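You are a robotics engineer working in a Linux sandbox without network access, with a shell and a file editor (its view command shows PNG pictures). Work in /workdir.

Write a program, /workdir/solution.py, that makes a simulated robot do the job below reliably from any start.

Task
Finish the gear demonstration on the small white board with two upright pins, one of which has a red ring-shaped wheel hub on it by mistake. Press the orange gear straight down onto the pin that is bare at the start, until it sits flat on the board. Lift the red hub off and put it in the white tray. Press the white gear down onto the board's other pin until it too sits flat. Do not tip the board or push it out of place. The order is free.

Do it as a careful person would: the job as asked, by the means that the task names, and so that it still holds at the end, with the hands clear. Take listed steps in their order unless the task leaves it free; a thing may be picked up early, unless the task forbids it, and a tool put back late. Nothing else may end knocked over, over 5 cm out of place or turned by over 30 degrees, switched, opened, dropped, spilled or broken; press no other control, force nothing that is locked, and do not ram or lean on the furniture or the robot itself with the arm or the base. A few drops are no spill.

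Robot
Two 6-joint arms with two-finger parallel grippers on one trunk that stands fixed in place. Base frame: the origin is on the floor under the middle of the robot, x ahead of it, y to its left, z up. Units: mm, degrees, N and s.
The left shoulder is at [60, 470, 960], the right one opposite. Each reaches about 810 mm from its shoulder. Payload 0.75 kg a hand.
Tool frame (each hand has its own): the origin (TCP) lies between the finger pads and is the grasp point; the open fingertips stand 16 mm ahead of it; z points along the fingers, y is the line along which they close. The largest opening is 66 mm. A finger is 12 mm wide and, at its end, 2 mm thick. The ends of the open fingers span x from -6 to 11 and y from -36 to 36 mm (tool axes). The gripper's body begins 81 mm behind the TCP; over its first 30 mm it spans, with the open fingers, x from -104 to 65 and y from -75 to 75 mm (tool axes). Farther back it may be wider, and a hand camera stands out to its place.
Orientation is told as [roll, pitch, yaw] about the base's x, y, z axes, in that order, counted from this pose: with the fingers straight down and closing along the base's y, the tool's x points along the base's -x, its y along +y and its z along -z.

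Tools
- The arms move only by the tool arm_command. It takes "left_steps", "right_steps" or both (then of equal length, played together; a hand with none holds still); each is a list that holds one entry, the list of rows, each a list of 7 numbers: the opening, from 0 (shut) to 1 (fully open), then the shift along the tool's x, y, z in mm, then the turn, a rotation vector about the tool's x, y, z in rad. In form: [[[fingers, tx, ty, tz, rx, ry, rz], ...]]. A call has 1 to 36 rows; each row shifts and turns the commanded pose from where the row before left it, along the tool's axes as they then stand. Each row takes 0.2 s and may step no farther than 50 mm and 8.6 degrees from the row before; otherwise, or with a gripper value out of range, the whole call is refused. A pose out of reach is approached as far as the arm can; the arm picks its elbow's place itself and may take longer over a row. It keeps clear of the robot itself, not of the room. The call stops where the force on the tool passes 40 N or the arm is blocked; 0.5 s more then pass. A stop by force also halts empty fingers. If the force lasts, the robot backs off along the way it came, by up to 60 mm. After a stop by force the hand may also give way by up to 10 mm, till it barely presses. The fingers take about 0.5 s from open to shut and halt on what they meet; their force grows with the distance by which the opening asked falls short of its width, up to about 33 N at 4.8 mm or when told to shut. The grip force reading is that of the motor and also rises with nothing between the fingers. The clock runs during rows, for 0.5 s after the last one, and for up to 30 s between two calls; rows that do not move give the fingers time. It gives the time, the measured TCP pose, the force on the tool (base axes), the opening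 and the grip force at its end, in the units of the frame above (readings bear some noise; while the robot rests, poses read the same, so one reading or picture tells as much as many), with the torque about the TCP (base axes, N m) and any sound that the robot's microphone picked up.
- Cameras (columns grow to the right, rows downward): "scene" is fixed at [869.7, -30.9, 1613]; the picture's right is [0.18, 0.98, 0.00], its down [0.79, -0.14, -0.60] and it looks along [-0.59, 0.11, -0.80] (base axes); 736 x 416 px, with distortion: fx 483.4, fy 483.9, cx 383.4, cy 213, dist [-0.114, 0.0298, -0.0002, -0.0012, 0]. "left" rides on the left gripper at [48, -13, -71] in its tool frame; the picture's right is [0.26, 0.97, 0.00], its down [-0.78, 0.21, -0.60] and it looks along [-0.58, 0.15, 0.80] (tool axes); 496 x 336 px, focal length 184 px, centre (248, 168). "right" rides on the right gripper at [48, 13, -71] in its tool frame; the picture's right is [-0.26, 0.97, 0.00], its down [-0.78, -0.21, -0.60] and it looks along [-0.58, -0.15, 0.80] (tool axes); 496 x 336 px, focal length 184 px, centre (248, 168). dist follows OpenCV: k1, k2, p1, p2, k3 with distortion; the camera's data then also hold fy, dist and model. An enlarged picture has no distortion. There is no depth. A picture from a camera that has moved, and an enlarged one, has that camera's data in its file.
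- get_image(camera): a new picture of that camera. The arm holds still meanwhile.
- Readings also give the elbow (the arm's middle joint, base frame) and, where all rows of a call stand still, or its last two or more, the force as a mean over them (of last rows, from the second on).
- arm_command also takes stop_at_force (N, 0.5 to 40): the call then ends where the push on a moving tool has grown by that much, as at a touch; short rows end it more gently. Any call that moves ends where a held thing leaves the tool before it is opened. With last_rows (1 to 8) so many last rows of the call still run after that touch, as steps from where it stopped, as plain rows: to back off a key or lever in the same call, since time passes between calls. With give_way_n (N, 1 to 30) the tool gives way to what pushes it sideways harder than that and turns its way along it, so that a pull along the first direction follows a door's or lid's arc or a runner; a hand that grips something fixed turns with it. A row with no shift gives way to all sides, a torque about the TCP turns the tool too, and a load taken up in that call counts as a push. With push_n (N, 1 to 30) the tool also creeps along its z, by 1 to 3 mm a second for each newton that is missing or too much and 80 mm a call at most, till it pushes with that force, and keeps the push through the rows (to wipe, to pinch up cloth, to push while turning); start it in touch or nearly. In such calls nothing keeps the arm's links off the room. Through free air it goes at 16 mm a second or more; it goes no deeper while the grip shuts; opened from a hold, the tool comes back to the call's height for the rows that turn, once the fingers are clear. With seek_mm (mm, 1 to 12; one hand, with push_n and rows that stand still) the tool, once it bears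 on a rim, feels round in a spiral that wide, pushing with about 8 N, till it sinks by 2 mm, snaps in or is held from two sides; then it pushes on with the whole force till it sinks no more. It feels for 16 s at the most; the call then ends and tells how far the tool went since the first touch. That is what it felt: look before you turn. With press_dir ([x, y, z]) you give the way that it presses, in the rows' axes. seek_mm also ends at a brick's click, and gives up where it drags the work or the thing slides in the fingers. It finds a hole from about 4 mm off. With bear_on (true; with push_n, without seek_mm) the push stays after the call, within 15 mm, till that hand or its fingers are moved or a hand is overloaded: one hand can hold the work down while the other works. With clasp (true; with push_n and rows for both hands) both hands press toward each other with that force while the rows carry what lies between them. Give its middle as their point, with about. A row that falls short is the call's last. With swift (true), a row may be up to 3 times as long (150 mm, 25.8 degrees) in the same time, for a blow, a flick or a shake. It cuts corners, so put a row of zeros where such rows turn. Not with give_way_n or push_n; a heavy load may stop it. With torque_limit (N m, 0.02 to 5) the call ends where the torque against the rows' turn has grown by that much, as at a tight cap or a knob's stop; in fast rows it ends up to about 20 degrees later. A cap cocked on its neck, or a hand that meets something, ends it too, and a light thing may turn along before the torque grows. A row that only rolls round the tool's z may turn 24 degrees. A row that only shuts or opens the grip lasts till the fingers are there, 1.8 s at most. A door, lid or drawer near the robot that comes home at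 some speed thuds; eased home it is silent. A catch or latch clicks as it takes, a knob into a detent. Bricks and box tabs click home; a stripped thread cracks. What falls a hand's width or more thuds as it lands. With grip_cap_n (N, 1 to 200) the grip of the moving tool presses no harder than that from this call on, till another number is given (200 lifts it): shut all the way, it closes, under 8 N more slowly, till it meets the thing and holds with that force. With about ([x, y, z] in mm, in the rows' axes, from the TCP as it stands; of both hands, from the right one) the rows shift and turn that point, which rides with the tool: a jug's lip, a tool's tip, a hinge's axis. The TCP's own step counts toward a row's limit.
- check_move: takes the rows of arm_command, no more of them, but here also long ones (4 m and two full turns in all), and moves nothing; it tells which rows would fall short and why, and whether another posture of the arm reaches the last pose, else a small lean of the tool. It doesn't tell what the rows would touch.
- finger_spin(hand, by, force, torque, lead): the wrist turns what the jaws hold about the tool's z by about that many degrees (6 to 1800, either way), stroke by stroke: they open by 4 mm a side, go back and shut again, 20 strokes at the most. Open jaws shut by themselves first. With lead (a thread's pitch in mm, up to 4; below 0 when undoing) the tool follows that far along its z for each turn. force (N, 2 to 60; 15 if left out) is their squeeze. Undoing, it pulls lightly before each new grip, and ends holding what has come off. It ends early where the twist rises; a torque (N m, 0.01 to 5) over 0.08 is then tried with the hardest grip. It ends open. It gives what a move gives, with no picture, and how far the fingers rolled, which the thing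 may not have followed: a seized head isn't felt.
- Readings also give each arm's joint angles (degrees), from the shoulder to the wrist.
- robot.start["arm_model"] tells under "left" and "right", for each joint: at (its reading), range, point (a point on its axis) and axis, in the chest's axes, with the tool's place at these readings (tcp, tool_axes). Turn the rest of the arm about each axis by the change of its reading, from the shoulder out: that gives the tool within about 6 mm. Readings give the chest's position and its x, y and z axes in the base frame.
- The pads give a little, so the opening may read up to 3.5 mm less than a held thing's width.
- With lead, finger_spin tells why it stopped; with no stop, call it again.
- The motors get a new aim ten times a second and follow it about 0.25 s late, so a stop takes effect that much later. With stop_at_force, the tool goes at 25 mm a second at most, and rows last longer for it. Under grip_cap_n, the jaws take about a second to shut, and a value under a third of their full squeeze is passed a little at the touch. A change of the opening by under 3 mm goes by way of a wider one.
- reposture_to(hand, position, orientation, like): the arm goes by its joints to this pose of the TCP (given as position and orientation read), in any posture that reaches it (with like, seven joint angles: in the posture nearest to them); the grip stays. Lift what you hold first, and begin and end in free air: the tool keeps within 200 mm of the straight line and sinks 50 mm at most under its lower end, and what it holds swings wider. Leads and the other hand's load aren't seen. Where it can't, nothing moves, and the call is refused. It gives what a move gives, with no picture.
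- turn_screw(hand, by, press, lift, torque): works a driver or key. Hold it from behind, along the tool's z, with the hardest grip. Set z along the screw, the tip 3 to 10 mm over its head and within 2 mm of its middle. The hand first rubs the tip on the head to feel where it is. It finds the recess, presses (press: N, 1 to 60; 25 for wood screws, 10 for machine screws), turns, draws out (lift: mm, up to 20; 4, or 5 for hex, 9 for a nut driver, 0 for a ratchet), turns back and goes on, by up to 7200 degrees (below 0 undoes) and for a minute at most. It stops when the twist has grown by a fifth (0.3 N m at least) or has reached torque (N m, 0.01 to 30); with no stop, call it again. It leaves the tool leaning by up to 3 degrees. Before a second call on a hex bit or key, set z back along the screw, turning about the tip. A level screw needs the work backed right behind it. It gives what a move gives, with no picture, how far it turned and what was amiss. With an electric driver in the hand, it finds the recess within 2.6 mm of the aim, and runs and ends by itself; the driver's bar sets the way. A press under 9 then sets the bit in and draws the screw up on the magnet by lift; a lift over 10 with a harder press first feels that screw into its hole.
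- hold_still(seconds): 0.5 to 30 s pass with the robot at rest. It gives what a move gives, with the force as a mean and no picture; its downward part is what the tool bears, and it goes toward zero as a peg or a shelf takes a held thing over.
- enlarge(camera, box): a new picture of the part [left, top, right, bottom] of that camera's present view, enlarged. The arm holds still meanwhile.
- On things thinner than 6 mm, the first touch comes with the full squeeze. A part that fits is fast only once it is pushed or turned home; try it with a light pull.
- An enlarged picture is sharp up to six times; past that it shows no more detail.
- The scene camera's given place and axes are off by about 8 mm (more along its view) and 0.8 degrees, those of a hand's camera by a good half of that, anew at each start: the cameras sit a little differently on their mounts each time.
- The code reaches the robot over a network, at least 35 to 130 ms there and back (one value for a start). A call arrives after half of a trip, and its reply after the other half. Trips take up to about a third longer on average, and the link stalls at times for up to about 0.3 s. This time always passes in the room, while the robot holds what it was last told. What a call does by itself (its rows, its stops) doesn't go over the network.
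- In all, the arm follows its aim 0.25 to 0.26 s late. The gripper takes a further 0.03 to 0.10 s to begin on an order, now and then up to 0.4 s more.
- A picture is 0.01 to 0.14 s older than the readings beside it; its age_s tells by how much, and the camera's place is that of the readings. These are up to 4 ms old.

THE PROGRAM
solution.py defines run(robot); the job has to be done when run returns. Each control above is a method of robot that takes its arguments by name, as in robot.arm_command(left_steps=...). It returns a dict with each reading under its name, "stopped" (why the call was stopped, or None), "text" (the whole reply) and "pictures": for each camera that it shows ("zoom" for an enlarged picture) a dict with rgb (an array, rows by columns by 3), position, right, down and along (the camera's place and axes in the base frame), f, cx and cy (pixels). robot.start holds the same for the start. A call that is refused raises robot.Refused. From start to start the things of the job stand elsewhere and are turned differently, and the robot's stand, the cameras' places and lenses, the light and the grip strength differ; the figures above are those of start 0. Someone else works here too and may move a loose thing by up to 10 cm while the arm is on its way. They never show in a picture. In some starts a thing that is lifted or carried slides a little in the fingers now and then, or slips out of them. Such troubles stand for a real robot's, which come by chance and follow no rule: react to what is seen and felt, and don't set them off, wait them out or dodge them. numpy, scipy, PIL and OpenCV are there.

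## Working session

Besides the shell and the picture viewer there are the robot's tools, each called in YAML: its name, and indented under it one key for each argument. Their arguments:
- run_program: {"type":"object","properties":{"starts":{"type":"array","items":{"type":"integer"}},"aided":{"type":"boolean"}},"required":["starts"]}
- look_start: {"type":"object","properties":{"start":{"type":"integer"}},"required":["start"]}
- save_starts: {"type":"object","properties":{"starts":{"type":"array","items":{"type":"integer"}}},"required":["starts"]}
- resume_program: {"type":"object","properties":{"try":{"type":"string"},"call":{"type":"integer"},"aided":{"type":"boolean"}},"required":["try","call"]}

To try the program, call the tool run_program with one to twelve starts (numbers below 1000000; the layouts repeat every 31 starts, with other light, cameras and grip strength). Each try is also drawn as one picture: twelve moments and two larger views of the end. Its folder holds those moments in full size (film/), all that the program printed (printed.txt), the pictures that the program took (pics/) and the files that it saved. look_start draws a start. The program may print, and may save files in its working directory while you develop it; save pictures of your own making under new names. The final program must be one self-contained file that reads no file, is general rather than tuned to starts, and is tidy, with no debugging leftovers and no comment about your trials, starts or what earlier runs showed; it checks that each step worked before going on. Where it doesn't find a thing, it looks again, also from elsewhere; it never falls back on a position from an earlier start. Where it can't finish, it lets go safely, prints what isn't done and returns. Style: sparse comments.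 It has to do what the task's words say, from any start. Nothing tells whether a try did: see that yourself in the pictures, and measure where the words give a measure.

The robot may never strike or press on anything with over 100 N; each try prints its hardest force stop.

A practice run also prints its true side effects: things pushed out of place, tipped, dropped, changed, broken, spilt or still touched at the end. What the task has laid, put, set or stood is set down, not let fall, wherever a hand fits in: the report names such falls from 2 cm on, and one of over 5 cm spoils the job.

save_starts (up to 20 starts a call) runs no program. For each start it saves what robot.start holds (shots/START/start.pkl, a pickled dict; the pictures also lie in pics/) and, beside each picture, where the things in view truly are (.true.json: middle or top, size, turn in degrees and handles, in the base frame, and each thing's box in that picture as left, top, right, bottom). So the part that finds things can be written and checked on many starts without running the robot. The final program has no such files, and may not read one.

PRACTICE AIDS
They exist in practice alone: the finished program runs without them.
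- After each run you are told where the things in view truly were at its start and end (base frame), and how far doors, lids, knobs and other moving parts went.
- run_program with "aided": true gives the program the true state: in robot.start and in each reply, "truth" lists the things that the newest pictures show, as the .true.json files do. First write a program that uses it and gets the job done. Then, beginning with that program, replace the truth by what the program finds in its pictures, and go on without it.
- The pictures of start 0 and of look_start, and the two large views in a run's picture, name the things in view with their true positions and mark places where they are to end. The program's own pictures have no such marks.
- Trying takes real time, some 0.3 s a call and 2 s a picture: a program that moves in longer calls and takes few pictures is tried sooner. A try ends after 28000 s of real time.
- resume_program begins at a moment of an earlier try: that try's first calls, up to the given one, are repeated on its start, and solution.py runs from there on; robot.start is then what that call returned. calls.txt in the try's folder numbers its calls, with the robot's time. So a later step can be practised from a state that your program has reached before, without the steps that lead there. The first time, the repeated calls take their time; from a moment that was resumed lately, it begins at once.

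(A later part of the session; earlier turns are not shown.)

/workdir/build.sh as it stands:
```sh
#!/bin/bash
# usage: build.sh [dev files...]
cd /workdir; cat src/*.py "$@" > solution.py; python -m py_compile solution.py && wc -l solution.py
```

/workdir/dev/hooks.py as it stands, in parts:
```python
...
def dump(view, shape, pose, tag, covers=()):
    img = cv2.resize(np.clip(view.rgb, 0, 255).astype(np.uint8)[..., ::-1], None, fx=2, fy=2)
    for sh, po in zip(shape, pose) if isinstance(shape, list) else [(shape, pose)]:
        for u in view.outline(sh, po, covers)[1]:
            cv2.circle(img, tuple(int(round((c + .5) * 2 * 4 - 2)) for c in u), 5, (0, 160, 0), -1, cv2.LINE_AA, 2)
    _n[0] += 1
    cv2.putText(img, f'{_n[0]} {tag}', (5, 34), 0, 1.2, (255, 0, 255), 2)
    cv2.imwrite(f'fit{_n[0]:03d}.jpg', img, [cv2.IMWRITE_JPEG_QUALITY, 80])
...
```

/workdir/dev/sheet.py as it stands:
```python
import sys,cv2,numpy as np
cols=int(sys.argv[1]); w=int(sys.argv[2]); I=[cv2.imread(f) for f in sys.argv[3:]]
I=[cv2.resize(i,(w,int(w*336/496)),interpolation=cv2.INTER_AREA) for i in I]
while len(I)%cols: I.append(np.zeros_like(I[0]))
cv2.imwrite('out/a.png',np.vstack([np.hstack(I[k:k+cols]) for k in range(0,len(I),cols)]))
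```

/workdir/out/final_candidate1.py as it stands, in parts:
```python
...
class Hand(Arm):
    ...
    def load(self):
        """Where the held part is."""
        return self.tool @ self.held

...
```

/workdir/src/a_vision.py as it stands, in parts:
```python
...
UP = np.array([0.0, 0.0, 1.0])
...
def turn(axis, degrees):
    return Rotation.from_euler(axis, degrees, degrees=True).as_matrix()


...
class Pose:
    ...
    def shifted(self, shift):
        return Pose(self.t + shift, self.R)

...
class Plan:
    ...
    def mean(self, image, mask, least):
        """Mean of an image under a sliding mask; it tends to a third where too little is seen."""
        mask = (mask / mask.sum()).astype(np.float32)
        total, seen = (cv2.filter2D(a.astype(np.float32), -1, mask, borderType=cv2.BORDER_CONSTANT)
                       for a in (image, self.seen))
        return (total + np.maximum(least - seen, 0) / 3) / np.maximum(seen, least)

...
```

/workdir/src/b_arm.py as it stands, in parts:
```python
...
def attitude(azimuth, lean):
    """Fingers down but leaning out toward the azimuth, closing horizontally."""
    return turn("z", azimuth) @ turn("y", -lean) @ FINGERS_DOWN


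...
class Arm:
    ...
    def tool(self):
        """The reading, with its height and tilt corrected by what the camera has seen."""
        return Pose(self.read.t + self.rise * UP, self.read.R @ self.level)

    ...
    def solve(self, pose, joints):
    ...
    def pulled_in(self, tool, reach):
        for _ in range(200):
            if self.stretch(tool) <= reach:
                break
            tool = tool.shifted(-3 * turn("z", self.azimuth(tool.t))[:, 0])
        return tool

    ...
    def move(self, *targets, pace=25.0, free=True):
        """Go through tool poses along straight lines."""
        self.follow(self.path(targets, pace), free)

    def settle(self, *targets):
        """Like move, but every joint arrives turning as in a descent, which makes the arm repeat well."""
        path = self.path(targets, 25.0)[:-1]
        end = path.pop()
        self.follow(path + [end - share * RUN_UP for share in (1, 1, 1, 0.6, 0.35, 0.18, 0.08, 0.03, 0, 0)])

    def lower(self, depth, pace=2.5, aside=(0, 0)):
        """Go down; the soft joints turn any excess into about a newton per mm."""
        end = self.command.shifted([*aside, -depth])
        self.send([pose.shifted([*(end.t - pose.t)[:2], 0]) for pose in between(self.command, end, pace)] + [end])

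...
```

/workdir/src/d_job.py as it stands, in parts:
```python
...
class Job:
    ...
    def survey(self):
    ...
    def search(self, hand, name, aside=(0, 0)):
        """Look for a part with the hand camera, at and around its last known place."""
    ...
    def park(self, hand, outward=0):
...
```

View /workdir/runs/027_start215/film.png

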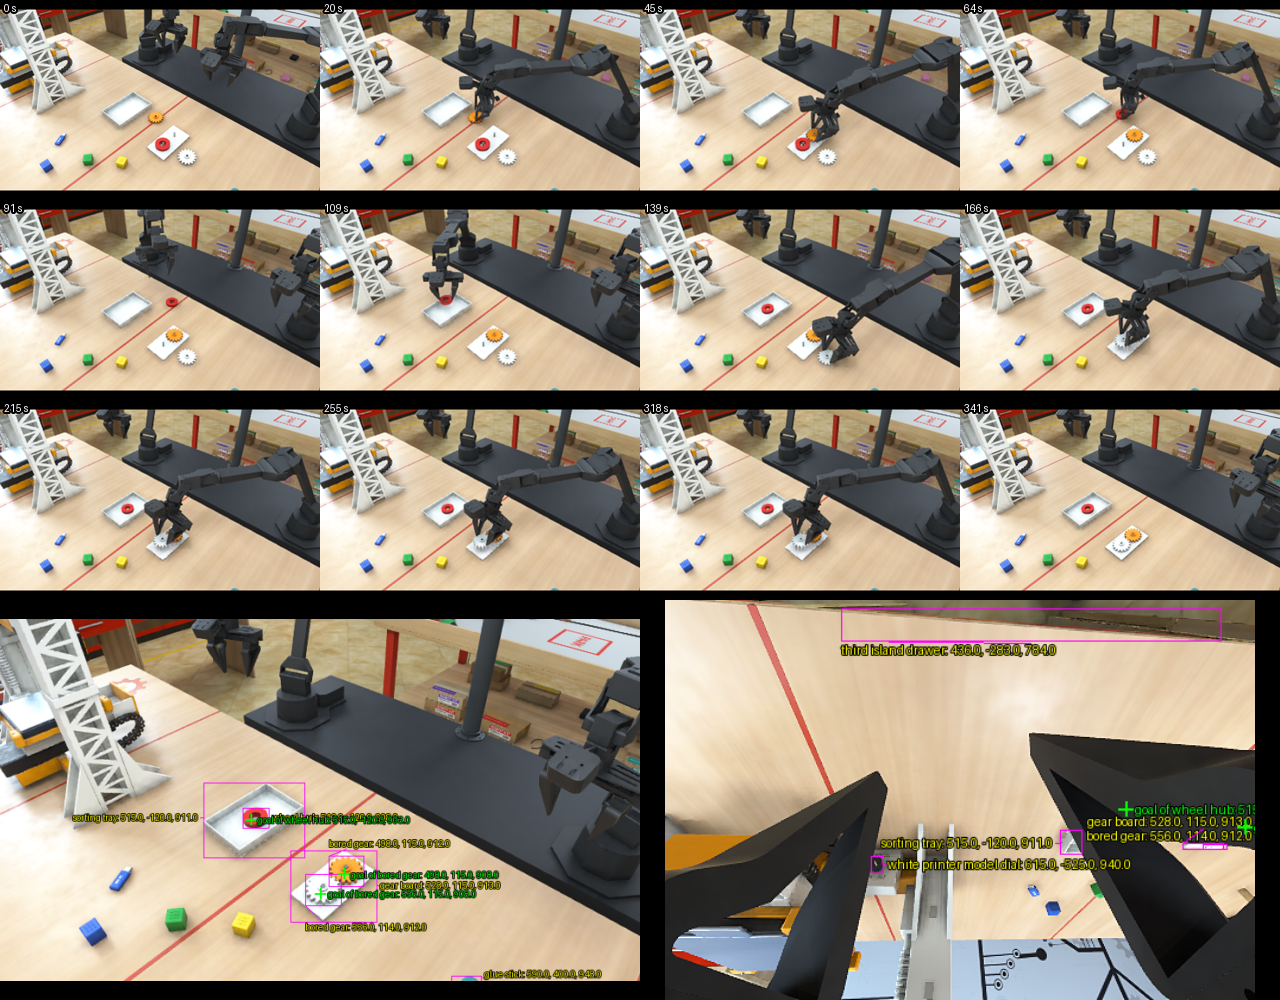

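```bash
cd /workdir && sed -n '145,175p' runs/027_start215/trace.txt | cut -c1-200; python dev/sheet.py 3 500 runs/027_start215/fit05[2-7].jpg; cat shots/0/pics/*scene*.true.json 2>/dev/null | head -c 700; ls shots | head -3; grep -n "166\.\|169\." runs/027_start215/calls.txt | cut -c1-200
```

```text
 141.0   #33 white q 0.95 s 0.12 [532.41 207.41 942.6 ] yaw 0.6 tilt 0.12 d [0.8 0.1 0.5] 0.1s
 141.0 MOUNT left
 141.0 THREAD left 1.2803411281720978
 143.0      l n6 tool [548.1 119.2 958. ] cmd-read [ 4.5 -3.9 14.7] F [-18.9  15.5  -4.8] w 49.0 move err [ 0.46  2.24 -2.12] [-0.1 -0.2  0.2]
 143.0   #34 white q 0.90 s 0.31 [550.88 117.   936.98] yaw -3.6 tilt 0.38 d [0. 0. 0.] 0.1s
 143.0   #35 orange q 0.97 s 0.35 [494.31 123.29 907.8 ] yaw 4.5 tilt 0.26 d [ 1.9  3.6 -0.2] 0.4s
 143.0   #36 board q 1.00 s 0.95 [524.25 121.2  900.64] yaw -5.2 tilt 0.30 d [0.  0.5 0.6] 0.8s
 143.0   OVER board True load-goal [-0.93 -1.66 28.23] tilt 0.23 held [ 5.6   0.29 20.69] rise 0.7 [ 2.78 -0.43 -1.28]
 147.0      l n10 tool [550.6 120.3 949.3] cmd-read [ 0.9 -2.6 11.7] F [ 5.2 -3.3  6.3] w 49.0 settle err [ 1.97 -0.11 -3.76] [ 0.2  0.2 -0.2]
 147.0   #37 white q 0.92 s 0.29 [553.29 118.07 928.12] yaw -4.1 tilt 0.28 d [ 0. -0. -0.] 0.1s
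 147.0   #38 orange q 0.94 s 0.33 [494.01 123.07 907.38] yaw 4.6 tilt 0.29 d [-0.1 -0.7 -0.4] 0.1s
 147.0   #39 board q 1.00 s 0.95 [523.94 120.95 900.09] yaw -5.2 tilt 0.29 d [0.1 0.6 0.1] 0.8s
 147.0   OVER board True load-goal [ 1.48 -0.08 20.05] tilt 0.27 held [ 5.59  0.29 20.72] rise 0.7 [ 2.99 -0.6  -1.39]
 150.9      l n10 tool [549.6 120.4 950.1] cmd-read [ 0.8 -2.6 10.9] F [ 4.8 -3.3  5.7] w 49.0 settle err [ 1.02  0.2  -0.26] [-0.1  0.1  0.3]
 150.9   #40 white q 0.90 s 0.29 [552.22 118.09 928.64] yaw -3.5 tilt 0.12 d [ 0. -0. -0.] 0.1s
 150.9   #41 orange q 0.94 s 0.33 [493.74 123.01 907.22] yaw 4.8 tilt 0.18 d [-0.3 -0.4 -0.2] 0.1s
 150.9   #42 board q 1.00 s 0.95 [523.66 120.78 899.73] yaw -5.2 tilt 0.34 d [ 0.   0.5 -0.3] 0.8s
 150.9   OVER board True load-goal [ 0.78  0.06 20.82] tilt 0.46 held [ 5.59  0.3  20.74] rise 0.9 [ 3.3  -0.59 -1.53]
 154.8      l n10 tool [549.5 121.1 949.9] cmd-read [ 0.4 -3.4 11.4] F [-1.2  1.1  3.8] w 49.0 settle err [ 1.23  1.14 -0.5 ] [ 0.2 -0.  -0.2]
 154.8   #43 white q 0.90 s 0.29 [551.97 118.95 928.71] yaw -4.0 tilt 0.24 d [ 0. -0.  0.] 0.1s
 154.8   #44 orange q 0.95 s 0.34 [493.46 122.85 907.78] yaw 4.7 tilt 0.17 d [-0.2 -0.4  0.6] 0.1s
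 154.8   #45 board q 1.00 s 0.95 [523.38 120.59 900.35] yaw -5.2 tilt 0.23 d [0.  0.5 0.3] 0.8s
 154.8   OVER board True load-goal [ 0.54  1.03 20.44] tilt 0.25 held [ 5.58  0.3  20.75] rise 0.6 [ 3.35 -0.81 -1.56]
 158.7      l n10 tool [548.  120.1 950.4] cmd-read [ 1.6 -2.9 11.1] F [-0.5  1.4  4.5] w 49.0 settle err [-0.1   0.25  0.02] [ 0.1  0.1 -0.2]
 158.7   #46 white q 0.94 s 0.29 [550.62 117.87 929.38] yaw -4.1 tilt 0.23 d [-0.1  0.   0.1] 0.1s
 158.7   #47 orange q 1.00 s 0.34 [493.91 122.61 907.44] yaw 4.8 tilt 0.35 d [ 0.3 -0.5 -0.3] 0.1s
 158.7   #48 board q 1.00 s 0.95 [523.82 120.28 900.23] yaw -5.2 tilt 0.15 d [0.  0.4 0.2] 0.6s
 158.7   OVER board True load-goal [-1.11  0.11 21.16] tilt 0.14 held [ 5.63  0.28 20.67] rise 0.3 [ 3.46 -0.89 -1.62]
 162.3      l n10 tool [548.8 121.  949.3] cmd-read [ 1.3 -4.  12. ] F [-5.5  6.4  1.3] w 49.0 settle err [ 0.44  1.4  -0.96] [-0.2  0.1 -0.2]
 162.3   #49 white q 0.94 s 0.28 [551.43 118.64 928.13] yaw -4.1 tilt 0.22 d [ 0. -0. -0.] 0.1s
 162.3   #50 orange q 0.92 s 0.33 [493.62 122.48 907.31] yaw 4.7 tilt 0.61 d [-0.3 -0.4 -0.1] 0.1s
{"time_s": 0.0, "things": [{"name": "bored gear", "centre": [468.0, 84.0, 904.0], "size": [50.0, 50.0, 9.0], "yaw": -20.0, "tilt": 0, "foot_top_z": [900.0, 909.0], "box": [392, 248, 428, 282]}, {"name": "first gear pin", "top": [533.0, 170.0, 908.0], "size": [20.0, 20.0], "yaw": -90.0}, {"name": "wheel hub", "centre": [591.0, 166.0, 913.0], "size": [52.0, 52.0, 11.0], "yaw": 0.0, "tilt": 0, "foot_top_z": [908.0, 919.0], "box": [461, 303, 495, 338]}, {"name": "white sorting tray", "top": [553.0, -70.0, 903.0], "size": [156.0, 106.0], "yaw": 0.0}, {"name": "bored gear", "centre": [425.0, 253.0, 904.0], "size": [50.0, 50.0, 9.0], "yaw": 84.0, "tilt": 0, "foot_top_z": [900.0, 909.0], "box":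 [4800
1
10
107:107 166.3 s arm_command
108:108 166.3 s enlarge
109:109 169.0 s arm_command
```

View /workdir/out/a.png

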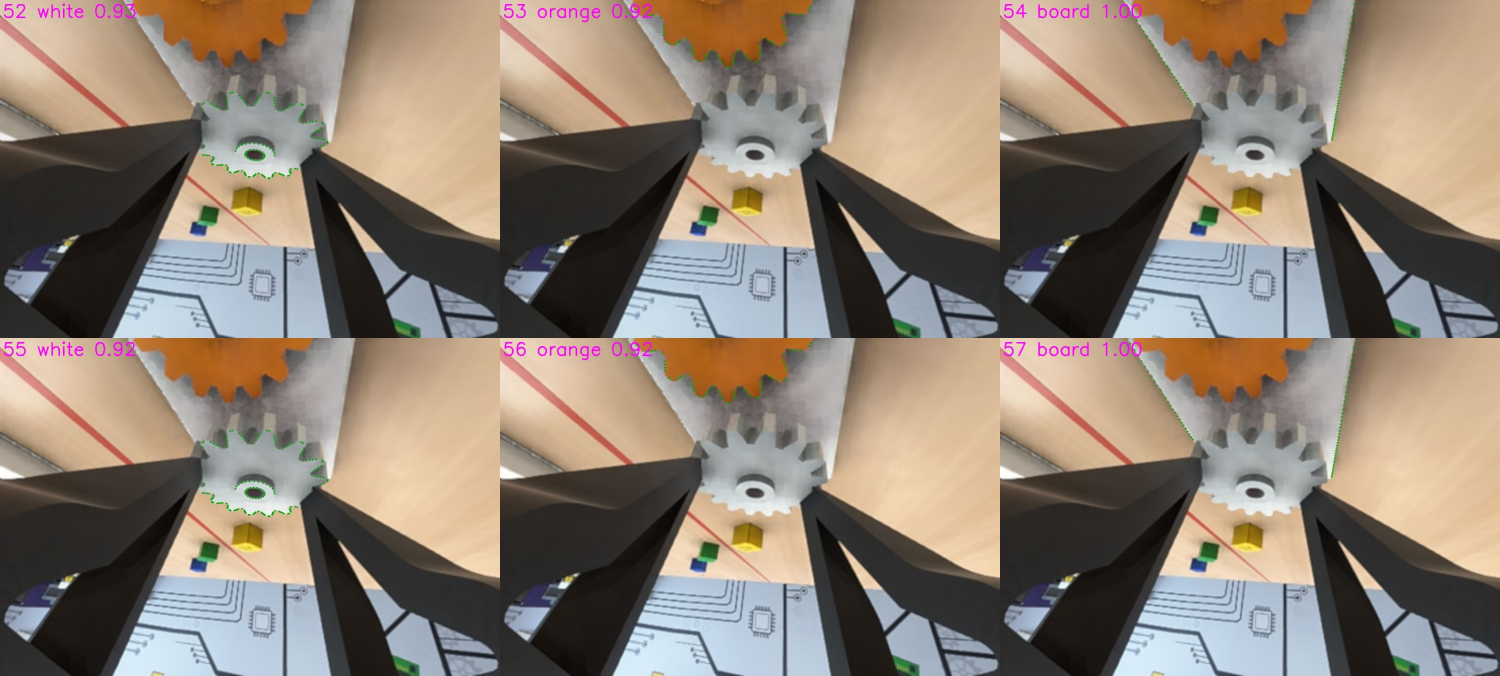

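```bash
cd /workdir && cat > dev/miss.py <<'E'
import re,glob,sys,numpy as np
def vec(s): return np.array(s.split(),float)
for d in sorted(sum([glob.glob('runs/'+a) for a in sys.argv[1:]],[])):
    try: L=[l for l in open(d+'/trace.txt') if '  #' not in l and 'TRUE' not in l]
    except: continue
    out=[];inm=False
    for i,l in enumerate(L):
        if 'MOUNT' in l: inm=True; out.append('|')
        if 'RELEASE' in l: inm=False
        if inm and 'OVER board True' in l and ' tool ' in L[i+1] and ' err ' not in L[i+1]:
            lg=vec(re.search(r'load-goal \[(.*?)\]',l)[1])
            p=[x for x in L[:i] if ' tool ' in x][-1]
            a=vec(re.search(r'tool \[(.*?)\]',p)[1]); b=vec(re.search(r'tool \[(.*?)\]',L[i+1])[1])
            side=re.search(r' ([lr]) n',p)[1]
            r=a[:2]-[60,470 if side=='l' else -470]; R=np.linalg.norm(r); r/=R; t=np.array([-r[1],r[0]])
            j=i+1
            while ' tool ' in L[j] and ' err ' not in L[j]: j+=1
            ok='RELEASE' in L[j]
            dr=(b-a)[:2]+lg[:2]
            out.append(f"{'ok' if ok else 'XX'} {side}{R:.0f} h{lg[2]-18:.1f} land {dr@r:.1f},{dr@t:.1f};")
    print(d[5:],*out)
E
python dev/miss.py '02[1-7]*' '01[6-9]*' '020*' | cut -c1-420
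```

```text
016_start1 | XX l584 h2.0 land 0.2,-0.4; | XX l626 h0.9 land -0.3,0.2; XX l625 h-16.9 land 1.4,-1.2;
016_start12 | XX l399 h2.7 land -0.3,-0.7; | XX l438 h2.3 land -0.0,-0.6;
016_start13 | XX l569 h1.2 land 0.5,-0.5; | XX l614 h1.4 land 0.0,-0.5;
016_start17 | XX l484 h2.5 land -0.2,-0.0; XX l485 h-11.6 land 1.5,-0.4; XX l486 h-11.9 land 1.5,-0.9; XX l487 h-11.6 land 1.6,-1.0; ok l488 h-9.7 land 0.8,-1.3; | XX l492 h1.6 land -0.3,-0.5; | XX l532 h2.3 land -0.3,-0.1;
016_start22 | XX r598 h2.9 land 0.4,0.3; | | XX r637 h2.9 land 0.5,0.5;
016_start30 | XX l555 h1.6 land -0.4,0.3; | XX l607 h2.4 land 0.3,-0.7;
017_start35 | ok l581 h1.9 land 0.4,-0.2; | XX l632 h4.4 land 2.8,-0.8; XX l626 h3.0 land 2.5,-0.9; ok l627 h3.3 land -0.7,-0.4;
018_start100 | ok l562 h3.2 land 0.1,-0.8; | ok l605 h5.1 land -0.4,0.0;
018_start101 | ok l552 h2.8 land -0.8,-0.6; | ok l600 h2.5 land -0.6,-0.2;
018_start102 | ok l544 h1.9 land -0.4,-0.6; | | ok l594 h0.2 land -0.7,-0.3;
018_start103 | ok l567 h2.3 land -0.6,-0.5; | ok l618 h1.8 land -0.1,-1.7;
018_start104 | XX l553 h1.7 land 1.5,-0.4; XX l553 h3.1 land 0.9,-1.2; XX l554 h2.2 land 2.6,-0.2; XX l552 h3.5 land 1.8,-0.3; XX l552 h3.2 land 0.7,-0.5; XX l554 h5.0 land 2.1,-0.4; | ok l559 h2.3 land 0.9,-0.6; | XX l601 h0.2 land 0.9,-0.4; ok l601 h4.1 land 0.3,-0.1;
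018_start107 | ok l546 h2.1 land -0.2,-0.2; | ok l595 h2.3 land -0.1,-1.3;
018_start108 | ok l532 h2.1 land -0.7,-0.2; | ok l585 h-0.2 land -0.2,0.2;
018_start109 | ok l529 h2.8 land -0.1,-0.9;
019_start104 | ok l550 h4.2 land -0.3,-1.3; | ok l598 h4.4 land -0.1,-0.7;
019_start109 | ok l531 h3.3 land -1.0,-0.4; | ok l570 h1.7 land 0.1,-0.6;
020_start111 | | ok l568 h2.5 land -0.1,-0.3; | | ok l618 h0.8 land 0.1,-0.7;
020_start112 | | XX l567 h4.9 land 1.9,-1.2; ok l567 h3.2 land -0.9,-0.5; | | | ok l607 h1.4 land -0.3,-0.4;
020_start113 | | XX l523 h2.8 land 0.7,-1.3; ok l524 h4.8 land -0.8,-1.3; | ok l521 h2.4 land -0.2,-0.5; | XX l521 h0.4 land 1.0,-0.4; XX l520 h3.5 land -0.3,-0.9; ok l521 h2.4 land 1.5,-0.3; | | | ok l559 h5.0 land 0.9,-0.1;
021_start102 | ok l544 h3.3 land 0.0,-0.4; | XX l589 h2.7 land 1.6,-0.5; ok l590 h2.1 land 0.3,-1.5;
021_start114 | ok l512 h4.1 land -0.2,-0.4; | ok l559 h1.6 land 0.9,-0.4;
022_start115 | | ok r598 h2.3 land 0.6,0.4;
022_start116 | | ok l483 h2.1 land -1.0,-0.4; | | ok l525 h2.9 land 0.4,-1.6;
022_start117 | | | ok l591 h2.9 land -0.1,-0.5; | | | | ok l627 h3.2 land 0.3,-0.2;
022_start118 | | XX l527 h1.9 land 1.4,-0.1; ok l527 h3.8 land -0.6,0.2; | | | ok l570 h1.7 land 0.2,-0.4;
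022_start119 | ok l455 h2.7 land 0.6,-0.4;
022_start120 | | ok l469 h5.5 land -0.1,-0.3; | | | ok l515 h3.7 land 0.1,-0.4;
023_start118 | | ok l528 h2.8 land -0.2,-0.8; | | | ok l573 h3.6 land 0.3,-0.6;
023_start119 | ok l454 h2.9 land 0.5,-0.4; | | | XX l500 h2.5 land 0.3,-0.7; XX l498 h4.5 land 1.0,-0.4; XX l500 h3.9 land 1.8,-0.4; ok l499 h2.6 land 0.9,-1.2;
023_start121 | | ok l517 h4.5 land -0.2,-1.1; | | | ok l553 h5.2 land -0.2,-1.1;
023_start122 |
023_start123 | | ok l559 h3.1 land 0.1,-1.0; | | ok l611 h3.7 land 0.5,-0.5;
023_start124 | | ok l559 h3.3 land 0.3,-0.9; | | | XX l605 h1.0 land 1.3,-0.5; ok l606 h3.0 land 0.2,-0.7;
024_start122 | | ok l558 h3.4 land 1.3,-0.8; | | | ok l605 h2.6 land -1.0,0.0;
024_start125 | | ok l583 h2.7 land -0.7,-0.4; | | | XX l624 h2.4 land 0.6,-1.3; XX l623 h4.4 land 1.0,-1.6; XX l627 h4.1 land 0.8,-1.6; XX l626 h4.0 land 1.9,-1.6; ok l625 h3.6 land -0.2,-1.2;
024_start126 | ok l535 h3.2 land -0.1,-0.5; | | | ok l582 h2.2 land 0.2,-1.0;
024_start127 | ok l537 h2.0 land 0.5,-0.7; | | | ok l580 h2.4 land 0.3,-1.0;
024_start128 | | ok l583 h3.6 land 1.3,-0.4; | | | ok l629 h2.5 land -0.9,-0.1;
024_start129 | | ok l529 h4.6 land -0.0,-0.4; | | | ok l578 h3.2 land -0.0,-0.4;
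026_start200 | ok l546 h1.2 land 1.5,0.2; | ok l593 h4.1 land -0.1,-0.8;
026_start211 | XX l525 h3.8 land 1.2,-0.9; ok l527 h2.2 land -0.6,-0.5; | XX l571 h4.2 land 1.2,-0.5; ok l570 h2.4 land -0.7,0.0;
027_start212 | ok l454 h2.8 land -0.6,-0.7; | ok l502 h2.0 land -0.5,-0.3;
027_start213 | ok l467 h4.7 land 0.6,-0.7; | ok l513 h1.4 land 0.7,0.1;
027_start214 | ok r620 h4.1 land -0.1,1.2; | ok l550 h2.2 land 0.4,-0.3;
027_start215 | ok l556 h2.1 land -0.4,-1.1; | XX l601 h3.7 land 0.8,-1.0; XX l602 h4.9 land 0.8,-1.1; XX l605 h2.3 land 2.3,-0.5; XX l605 h4.3 land 1.8,-0.4; XX l604 h3.4 land 0.8,-0.5; XX l606 h3.5 land 1.6,0.2; XX l605 h2.2 land 1.3,-0.5; XX l604 h3.0 land 0.5,-0.7; XX l607 h5.4 land 2.4,-0.7; ok l608 h-0.2 land -0.3,-0.2;
027_start216 | ok l556 h3.7 land 0.0,-0.1; | ok l609 h1.8 land -0.8,-0.2;
027_start217 | XX l560 h3.4 land 0.9,-1.4; ok l561 h4.5 land -0.8,-0.3; | ok l607 h3.5 land 0.1,-0.8;
027_start218 | ok l583 h3.8 land 0.7,-0.3; | ok l627 h5.0 land -0.8,-0.4;
027_start219 | ok l534 h3.3 land -0.5,-0.0; | ok l581 h5.3 land 1.1,-0.5;
027_start220 | ok l536 h3.1 land -0.3,-2.0; | ok l578 h4.9 land 1.4,-0.6;
027_start221 | ok l584 h1.8 land 0.6,-0.2; | XX l631 h2.7 land 0.8,-1.2; ok l630 h2.7 land -0.6,-0.4;
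```

```bash
cd /workdir && cp -r src src_v5 && cat > dev/x_desc.py <<'E'


def run(robot):
    import pickle
    rng = np.random.default_rng(1)
    job = Job(robot)
    job.survey()
    rec = []
    for hand in job.hands:
        sgn = np.sign(hand.shoulder[1])
        for R, lean, aside in [(470, 10, 0), (545, 10, -15), (600, 25, 15), (625, 30, 0)]:
            az = -40 * sgn
            point = hand.shoulder + R * turn("z", az)[:, 0]
            pose = hand.pulled_in(Pose((*point[:2], 975), attitude(az + aside * sgn, lean)), 590)
            hand.parked = None
            hand.move(pose.shifted(30 * UP))
            hand.settle(pose.shifted(3 * UP))
            for k in range(9):
                hand.settle(pose.shifted([*rng.normal(0, 0.3, 2), 0]))
                a, ja, ca = hand.tool, hand.joints.copy(), hand.solve(hand.command, hand.joints)
                miss = (pose.t - a.t)[:2]
                mode = k % 3
                if np.hypot(*miss) > 0.9:
                    miss = miss * 0.9 / np.hypot(*miss)
                if mode == 0:
                    hand.lower(4, aside=miss)
                elif mode == 1:
                    hand.lower(4)
                    miss = 0 * miss
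                else:
                    hand.move(a.shifted([*miss, -4]), pace=2.5, free=False)
                b, jb, cb = hand.tool, hand.joints.copy(), hand.solve(hand.command, hand.joints)
                hand.lower(4)
                rec.append(dict(side=hand.side, R=R, az=az, mode=mode, miss=miss, a=a.t, b=b.t, c=hand.tool.t, want=pose.t,
                                ja=ja, ca=ca, jb=jb, cb=cb, jc=hand.joints.copy(), cc=hand.solve(hand.command, hand.joints)))
                hand.move(pose.shifted(2 * UP), pace=4, free=False)
        job.park(hand)
    pickle.dump(rec, open("desc.pkl", "wb"))
E
./build.sh dev/x_desc.py
```

```text
1348 solution.py
```

run_program:
  starts: [215,104,125]

```text
start 215: the program ran to its end; ended at 507 s after 311 calls; force stops 0; side effects: none; picture: runs/028_start215/film.png
truly, at the start (base frame, mm): bored gear middle [469.0, 0.0, 904.0], turned -29.0 degrees; first gear pin top [495.0, 120.0, 908.0], turned -90.0 degrees; wheel hub middle [553.0, 116.0, 913.0], turned 0.0 degrees; white sorting tray top [515.0, -120.0, 903.0], turned 0.0 degrees; bored gear middle [533.0, 208.0, 904.0], turned -69.0 degrees; second gear pin top [553.0, 120.0, 908.0], turned -90.0 degrees; gear board middle [525.0, 120.0, 913.0], turned 0.0 degrees; sorting tray middle [515.0, -120.0, 911.0], turned 0.0 degrees; second island drawer middle [436.0, 301.0, 784.0], slid to 0.0 (shut 0.0, open 312.0); glue stick middle [590.0, 400.0, 948.0], turned 0.0 degrees; third island drawer middle [436.0, -283.0, 784.0], slid to 0.0 (shut 0.0, open 312.0); printed cube middle [695.0, 70.0, 914.0], turned 25.0 degrees
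truly, at the end (base frame, mm): bored gear middle [469.0, 0.0, 904.0], turned -29.0 degrees; first gear pin top [495.0, 120.0, 908.0], turned -90.0 degrees; wheel hub middle [553.0, 116.0, 913.0], turned 0.0 degrees; white sorting tray top [515.0, -120.0, 903.0], turned 0.0 degrees; bored gear middle [533.0, 208.0, 904.0], turned -69.0 degrees; second gear pin top [553.0, 120.0, 908.0], turned -90.0 degrees; glue stick middle [590.0, 400.0, 948.0], turned 0.0 degrees; white printer model dial middle [615.0, -525.0, 940.0], turned to -0.0 degrees (shut 0.0, open 60.0); sorting tray middle [515.0, -120.0, 911.0], turned 0.0 degrees; gear board middle [525.0, 120.0, 913.0], turned 0.0 degrees; hex driver middle [690.0, 420.0, 910.0], turned 80.0 degrees; white printer bed carriage middle [673.0, -675.0, 1021.0], slid to -0.0 (shut -50.0, open 30.0)
truly, parts that move: second island drawer slides from 0 (shut) to 312 (open) mm: 0 at the start, 0 to 0 on the way, 0 at the end; third island drawer slides from 0 (shut) to 312 (open) mm: 0 at the start, 0 to 0 on the way, 0 at the end; second pull-out board slides from 0 (shut) to 300 (open) mm: 0 at the start, 0 to 0 on the way, 0 at the end; white printer model dial turns from 0 (shut) to 60 (open) degrees: -0 at the start, -0 to -0 on the way, -0 at the end; third pull-out board slides from 0 (shut) to 300 (open) mm: 0 at the start, 0 to 0 on the way, 0 at the end; white printer bed carriage slides from -50 (shut) to 30 (open) mm: -0 at the start, -0 to -0 on the way, -0 at the end

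start 104: the program ran to its end; ended at 525 s after 311 calls; force stops 0; side effects: none; picture: runs/028_start104/film.png
truly, at the start (base frame, mm): bored gear middle [397.0, -66.0, 904.0], turned 161.0 degrees; first gear pin top [452.0, 70.0, 908.0], turned -90.0 degrees; wheel hub middle [510.0, 66.0, 913.0], turned 0.0 degrees; white sorting tray top [472.0, -170.0, 903.0], turned 0.0 degrees; bored gear middle [444.0, 179.0, 904.0], turned -99.0 degrees; second gear pin top [510.0, 70.0, 908.0], turned -90.0 degrees; sorting tray middle [472.0, -170.0, 911.0], turned 0.0 degrees; gear board middle [482.0, 70.0, 913.0], turned 0.0 degrees; second island drawer middle [536.0, 251.0, 784.0], slid to 0.0 (shut 0.0, open 312.0); printed cube middle [652.0, 20.0, 914.0], turned 25.0 degrees
truly, at the end (base frame, mm): bored gear middle [397.0, -66.0, 904.0], turned 161.0 degrees; first gear pin top [452.0, 70.0, 908.0], turned -90.0 degrees; wheel hub middle [510.0, 66.0, 913.0], turned 0.0 degrees; white sorting tray top [472.0, -170.0, 903.0], turned 0.0 degrees; bored gear middle [444.0, 179.0, 904.0], turned -99.0 degrees; second gear pin top [510.0, 70.0, 908.0], turned -90.0 degrees; sorting tray middle [472.0, -170.0, 911.0], turned 0.0 degrees; third island drawer middle [536.0, -333.0, 784.0], slid to 0.0 (shut 0.0, open 312.0); glue stick middle [690.0, 350.0, 948.0], turned 0.0 degrees; second island drawer middle [536.0, 251.0, 784.0], slid to 0.0 (shut 0.0, open 312.0); gear board middle [482.0, 70.0, 913.0], turned 0.0 degrees
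truly, parts that move: second island drawer slides from 0 (shut) to 312 (open) mm: 0 at the start, 0 to 0 on the way, 0 at the end; third island drawer slides from 0 (shut) to 312 (open) mm: 0 at the start, 0 to 0 on the way, 0 at the end; second pull-out board slides from 0 (shut) to 300 (open) mm: 0 at the start, 0 to 0 on the way, 0 at the end; third pull-out board slides from 0 (shut) to 300 (open) mm: 0 at the start, 0 to 0 on the way, 0 at the end

start 125: the program ran to its end; ended at 521 s after 311 calls; force stops 0; side effects: none; picture: runs/028_start125/film.png
truly, at the start (base frame, mm): bored gear middle [379.0, -4.0, 904.0], turned -139.0 degrees; first gear pin top [485.0, 70.0, 908.0], turned -90.0 degrees; wheel hub middle [543.0, 66.0, 913.0], turned 0.0 degrees; white sorting tray top [505.0, -170.0, 903.0], turned 0.0 degrees; bored gear middle [457.0, 235.0, 904.0], turned -24.0 degrees; second gear pin top [543.0, 70.0, 908.0], turned -90.0 degrees; gear board middle [515.0, 70.0, 913.0], turned 0.0 degrees; sorting tray middle [505.0, -170.0, 911.0], turned 0.0 degrees; second island drawer middle [436.0, 251.0, 784.0], slid to 0.0 (shut 0.0, open 312.0); glue stick middle [590.0, 350.0, 948.0], turned 0.0 degrees; third island drawer middle [436.0, -333.0, 784.0], slid to 0.0 (shut 0.0, open 312.0); printed cube middle [685.0, 20.0, 914.0], turned 25.0 degrees; second pull-out board middle [478.0, 251.0, 681.0], slid to 0.0 (shut 0.0, open 300.0); hex driver middle [690.0, 370.0, 910.0], turned 80.0 degrees
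truly, at the end (base frame, mm): bored gear middle [379.0, -4.0, 904.0], turned -139.0 degrees; first gear pin top [485.0, 70.0, 908.0], turned -90.0 degrees; wheel hub middle [543.0, 66.0, 913.0], turned 0.0 degrees; white sorting tray top [505.0, -170.0, 903.0], turned 0.0 degrees; bored gear middle [374.0, 265.0, 904.0], turned -19.0 degrees; second gear pin top [543.0, 70.0, 908.0], turned -90.0 degrees; glue stick middle [590.0, 350.0, 948.0], turned 0.0 degrees; sorting tray middle [505.0, -170.0, 911.0], turned 0.0 degrees; second island drawer middle [436.0, 251.0, 784.0], slid to 0.0 (shut 0.0, open 312.0); hex driver middle [690.0, 370.0, 910.0], turned 80.0 degrees; gear board middle [515.0, 70.0, 913.0], turned 0.0 degrees
truly, parts that move: second island drawer slides from 0 (shut) to 312 (open) mm: 0 at the start, 0 to 0 on the way, 0 at the end; third island drawer slides from 0 (shut) to 312 (open) mm: 0 at the start, 0 to 0 on the way, 0 at the end; second pull-out board slides from 0 (shut) to 300 (open) mm: 0 at the start, 0 to 0 on the way, 0 at the end; white printer model dial turns from 0 (shut) to 60 (open) degrees: -0 at the start, -0 to -0 on the way, -0 at the end; third pull-out board slides from 0 (shut) to 300 (open) mm: 0 at the start, 0 to 0 on the way, 0 at the end
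```

```bash
cd /workdir && cat > dev/t_desc.py <<'E'
import pickle,glob,sys,numpy as np
np.set_printoptions(precision=2,suppress=True,linewidth=200)
R=sum([pickle.load(open(f,'rb')) for f in sorted(glob.glob(f'runs/{sys.argv[1]}*/desc.pkl'))],[])
def loc(r,v):
    a=np.radians(r['az']); c,s=np.cos(a),np.sin(a)
    return np.array([c*v[0]+s*v[1],-s*v[0]+c*v[1],v[2]])
for side in('left','right'):
  for mode in sorted({r['mode'] for r in R}):
    for rr in sorted({r['R'] for r in R})+[None]:
        S=[r for r in R if r['side']==side and r['mode']==mode and rr in(None,r['R'])]
        if not S: continue
        d1=np.array([loc(r,r['b']-r['a']-[*r['miss'],0]) for r in S]); d2=np.array([loc(r,r['c']-r['b']) for r in S]); d0=np.array([loc(r,r['a']-r['want']) for r in S])
        print(side,mode,rr,len(S),'settle',d0.mean(0),d0.std(0),'first',d1.mean(0),d1.std(0),'second',d2.mean(0),d2.std(0))
  S=[r for r in R if r['side']==side and r['mode']==1]
  for a,b in(('a','b'),('b','c')):
    dj=np.degrees([r['j'+b]-r['j'+a] for r in S]); dc=np.degrees([r['c'+b]-r['c'+a] for r in S])
    print(' cmd',dc.mean(0),'got',dj.mean(0),'sd',(dj-dc).std(0))
E
python dev/t_desc.py 028
```

```text
left 0 470 9 settle [-0.19 -0.04 -0.11] [0.59 0.73 0.8 ] first [ 0.07 -0.5  -3.63] [0.73 0.5  0.85] second [ 0.1  -0.24 -3.98] [0.33 0.42 0.72]
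left 0 545 9 settle [ 0.21 -0.31 -1.38] [0.85 0.66 1.07] first [ 0.08 -0.42 -3.84] [0.66 0.41 1.45] second [-0.   -0.1  -3.83] [0.76 0.18 1.51]
left 0 600 9 settle [ 0.02 -0.17 -0.14] [0.73 1.19 1.73] first [ 0.27 -0.95 -3.78] [0.39 0.42 1.22] second [ 0.2  -0.4  -3.73] [0.54 0.35 1.03]
left 0 625 9 settle [ 0.13 -0.24 -0.67] [0.66 0.54 1.36] first [ 0.43 -0.67 -3.27] [0.53 0.57 1.59] second [-0.24 -0.14 -4.34] [0.72 0.23 1.8 ]
left 0 None 36 settle [ 0.04 -0.19 -0.57] [0.73 0.83 1.39] first [ 0.21 -0.64 -3.63] [0.61 0.52 1.33] second [ 0.01 -0.22 -3.97] [0.63 0.33 1.35]
left 1 470 9 settle [-0.27  0.14 -0.03] [0.34 0.32 0.97] first [ 0.   -0.42 -3.59] [0.58 0.19 0.55] second [ 0.08 -0.12 -3.94] [0.66 0.16 0.71]
left 1 545 9 settle [-0.11  0.5   0.12] [0.36 0.55 1.77] first [ 0.19 -0.45 -4.19] [0.4  0.32 0.79] second [-0.18 -0.22 -4.16] [0.43 0.29 0.8 ]
left 1 600 9 settle [ 0.34 -0.65 -0.27] [0.71 1.12 1.28] first [ 0.21 -0.42 -3.29] [0.77 0.4  1.92] second [-0.19 -0.35 -4.19] [0.53 0.12 1.5 ]
left 1 625 9 settle [0.2  0.27 0.43] [0.43 0.61 1.06] first [ 0.09 -0.62 -3.78] [0.48 0.64 1.22] second [-0.02 -0.19 -3.62] [0.6  0.19 1.62]
left 1 None 36 settle [0.04 0.06 0.06] [0.54 0.83 1.33] first [ 0.12 -0.48 -3.71] [0.58 0.43 1.28] second [-0.08 -0.22 -3.98] [0.57 0.22 1.24]
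left 2 470 9 settle [ 0.27 -0.16 -0.12] [0.45 0.68 0.68] first [-0.06 -0.32 -3.84] [0.61 0.38 0.83] second [-0.26 -0.26 -4.08] [0.57 0.37 1.03]
left 2 545 9 settle [-0.12  0.23 -0.9 ] [0.43 0.39 1.22] first [ 0.13 -0.07 -3.56] [0.54 0.31 0.76] second [ 0.21 -0.17 -3.64] [0.35 0.28 0.81]
left 2 600 9 settle [-0.27 -0.16 -0.23] [0.42 0.58 1.21] first [ 0.27 -0.34 -3.5 ] [0.44 0.52 0.57] second [ 0.1  -0.1  -3.71] [0.45 0.25 0.67]
left 2 625 9 settle [ 0.31 -0.12  0.13] [0.39 0.48 0.9 ] first [ 0.41 -0.75 -2.09] [0.13 0.25 1.2 ] second [-0.07 -0.26 -3.84] [0.41 0.49 1.12]
left 2 None 36 settle [ 0.05 -0.05 -0.28] [0.49 0.57 1.1 ] first [ 0.19 -0.37 -3.25] [0.5  0.45 1.1 ] second [-0.   -0.2  -3.82] [0.49 0.37 0.94]
 cmd [-0.    0.05  0.68 -0.01 -0.74  0.02] got [ 0.04  0.1   0.56  0.02 -0.67  0.05] sd [0.05 0.09 0.23 0.08 0.16 0.1 ]
 cmd [-0.    0.07  0.66 -0.01 -0.73  0.02] got [ 0.02  0.07  0.66  0.   -0.73  0.04] sd [0.02 0.09 0.25 0.06 0.17 0.07]
right 0 470 9 settle [-0.21 -0.23 -0.26] [0.37 0.35 0.75] first [-0.2   0.53 -3.46] [0.5  0.44 0.71] second [ 0.28  0.18 -4.34] [0.48 0.33 0.52]
right 0 545 9 settle [0.17 0.24 0.3 ] [0.63 0.58 1.11] first [-0.08  0.46 -5.28] [0.46 0.42 1.49] second [ 0.44  0.06 -3.27] [0.32 0.18 0.76]
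right 0 600 9 settle [ 0.18 -0.39 -1.47] [0.7  0.67 1.02] first [-0.16  0.55 -3.89] [0.72 0.32 2.62] second [ 0.21  0.43 -3.28] [0.54 0.48 1.51]
right 0 625 9 settle [ 0.19  0.21 -0.73] [0.73 1.07 1.27] first [ 0.17  0.54 -3.27] [0.45 0.56 1.78] second [-0.3   0.13 -4.61] [0.54 0.25 1.06]
right 0 None 36 settle [ 0.08 -0.04 -0.54] [0.65 0.76 1.24] first [-0.07  0.52 -3.97] [0.56 0.44 1.95] second [ 0.16  0.2  -3.87] [0.55 0.36 1.2 ]
right 1 470 9 settle [-0.29  0.51 -0.56] [0.48 0.79 0.78] first [ 0.49  0.24 -3.67] [0.33 0.24 0.6 ] second [-0.23  0.24 -3.91] [0.39 0.36 0.72]
right 1 545 9 settle [ 0.11 -0.43 -0.78] [0.69 0.47 1.16] first [-0.12  0.26 -3.99] [0.72 0.09 1.62] second [-0.06  0.07 -4.58] [0.38 0.17 0.88]
right 1 600 9 settle [0.05 0.47 0.71] [0.47 0.7  1.47] first [-0.11  0.47 -4.77] [0.67 0.13 1.67] second [-0.44  0.47 -4.68] [0.42 0.27 0.68]
right 1 625 9 settle [0.31 0.18 0.3 ] [0.82 1.12 1.48] first [-0.01  0.44 -3.9 ] [0.51 0.37 1.17] second [ 0.04  0.22 -3.47] [0.33 0.25 1.15]
right 1 None 36 settle [ 0.05  0.18 -0.08] [0.67 0.89 1.39] first [ 0.06  0.35 -4.08] [0.63 0.26 1.39] second [-0.18  0.25 -4.16] [0.43 0.31 1.01]
right 2 470 9 settle [-0.49 -0.17 -0.58] [0.57 0.65 0.82] first [ 0.08  0.14 -3.27] [0.4  0.28 0.53] second [-0.07  0.28 -4.08] [0.6  0.36 0.7 ]
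right 2 545 9 settle [-0.05 -0.48 -0.16] [0.73 0.8  1.01] first [-0.31  0.43 -4.36] [0.22 0.41 0.91] second [ 0.08  0.15 -3.58] [0.41 0.28 0.77]
right 2 600 9 settle [-0.28  0.34  0.08] [0.89 0.96 1.49] first [ 0.16  0.52 -3.66] [0.48 0.61 1.18] second [-0.24  0.17 -3.53] [0.5  0.19 0.44]
right 2 625 9 settle [-0.05  0.32  0.71] [0.66 0.75 1.13] first [-0.27  0.43 -4.31] [0.68 0.51 1.7 ] second [ 0.57  0.02 -2.6 ] [0.73 0.33 2.02]
right 2 None 36 settle [-0.22  0.    0.01] [0.74 0.87 1.23] first [-0.09  0.38 -3.9 ] [0.52 0.49 1.25] second [ 0.09  0.15 -3.45] [0.64 0.31 1.27]
 cmd [-0.    0.06  0.68 -0.01 -0.73  0.02] got [ 0.03  0.11  0.6   0.01 -0.69  0.05] sd [0.03 0.09 0.3  0.06 0.21 0.06]
 cmd [-0.    0.07  0.66 -0.01 -0.73  0.02] got [ 0.02  0.07  0.69  0.01 -0.74  0.05] sd [0.04 0.07 0.2  0.05 0.15 0.07]
```

```bash
cd /workdir && grep -h "in_place orange" runs/027*/trace.txt | cut -c1-100; grep -n "tray" runs/027_start216/trace.txt | cut -c1-200; grep "tray" runs/027_start221/trace.txt | cut -c1-200; python dev/sheet.py 3 500 runs/027_start216/fit02[7-9].jpg runs/027_start216/fit03[0-2].jpg
```

```text
  46.2   in_place orange True [-0.01 -0.54  0.1 ] yaw 10.1 tilt 0.49
  77.8   in_place orange True [-0.75 -0.53 -0.18] yaw -0.1 tilt 0.50
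  57.9   in_place orange True [-0.68  0.04  0.23] yaw -17.4 tilt 0.17
  48.7   in_place orange True [-0.69 -0.56 -0.56] yaw 10.0 tilt 0.63
  49.5   in_place orange True [-0.2  -0.15 -0.41] yaw 14.9 tilt 0.19
  86.8   in_place orange True [-0.87  0.75  0.31] yaw 20.0 tilt 0.29
  48.5   in_place orange True [-1.78  0.84  1.93] yaw 15.4 tilt 0.31
  49.5   in_place orange True [-0.25 -0.64  0.12] yaw 5.4 tilt 0.55
  47.0   in_place orange True [-0.17 -0.46 -0.52] yaw 19.9 tilt 0.77
  85.1   in_place orange True [-1.12  0.41  0.72] yaw 0.2 tilt 0.43
3:   4.4 OVERVIEW ['board', 'tray', 'orange', 'white', 'hub']
5:   4.4   spot tray True [542. -99. 900.] yaw 0.0 tilt 0.00 [0.92 0.53 0.53 0.51 0.51]
99:  96.4   #25 tray q 0.82 s 2.54 [521.9  -65.05 900.55] yaw -3.6 tilt 0.15 d [-25.6  23.4   0.5] 0.8s
100:  96.4   OVER tray True load-goal [ 29.38 -23.22  39.91] tilt 0.41 held [ 7.35 -0.18 24.02] rise -0.7 [ 0.76  1.29 -0.43]
113: 109.0   #27 tray q 0.40 s 0.58 [530.85 -71.91 900.13] yaw -4.0 tilt 0.76 d [ 8.9 -6.9  0.1] 3.2s
114: 109.0 LOCATE right tray
115: 109.0 SEARCH right tray
117: 113.3   #28 tray q 0.39 s 0.58 [530.97 -71.99 899.64] yaw -4.0 tilt 0.70 d [ 9.1 -6.9 -0.4] 3.1s
118: 113.3   spot tray True [559.1  -73.45 900.  ] yaw 0.0 tilt 0.00 [0.93 0.64 0.56 0.45 0.42]
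120: 118.7   #29 tray q 1.00 s 0.07 [557.49 -71.06 900.  ] yaw -3.9 tilt 0.43 d [-1.6  2.4  0. ] 0.9s
126: 122.5   #31 tray q 0.99 s 0.07 [556.51 -69.74 901.26] yaw -3.8 tilt 0.34 d [-1.   1.3  1.3] 0.8s
   4.6 OVERVIEW ['board', 'tray', 'orange', 'white', 'hub']
   4.6   spot tray True [ 551.62 -136.62  900.  ] yaw 0.0 tilt 0.00 [1.   0.68 0.56 0.56 0.53]
 130.7   #29 tray q 0.51 s 1.75 [ 515.75 -116.91  901.88] yaw -1.0 tilt 0.67 d [-27.9   9.4   1.9] 2.3s
 130.7   OVER tray False load-goal [ 1.83 -1.11 39.11] tilt 0.36 held [ 6.12 -0.23 22.43] rise 6.1 [-2.79 -1.02  1.27]
 130.7 LOCATE right tray
 130.7 SEARCH right tray
 134.3   #30 tray q 0.55 s 1.73 [ 515.24 -117.06  902.46] yaw -0.9 tilt 0.20 d [-28.4   9.2   2.5] 2.7s
 134.3   spot tray True [ 554.14 -116.53  900.  ] yaw 0.0 tilt 0.00 [0.95 0.69 0.5  0.49 0.41]
 139.4   #31 tray q 0.82 s 0.84 [ 547.91 -117.28  902.51] yaw -1.0 tilt 0.17 d [-6.2 -0.8  2.5] 0.8s
 152.3   #33 tray q 1.00 s 0.07 [ 553.69 -119.55  902.72] yaw -1.6 tilt 0.25 d [ 5.8 -2.3  2.7] 0.8s
```

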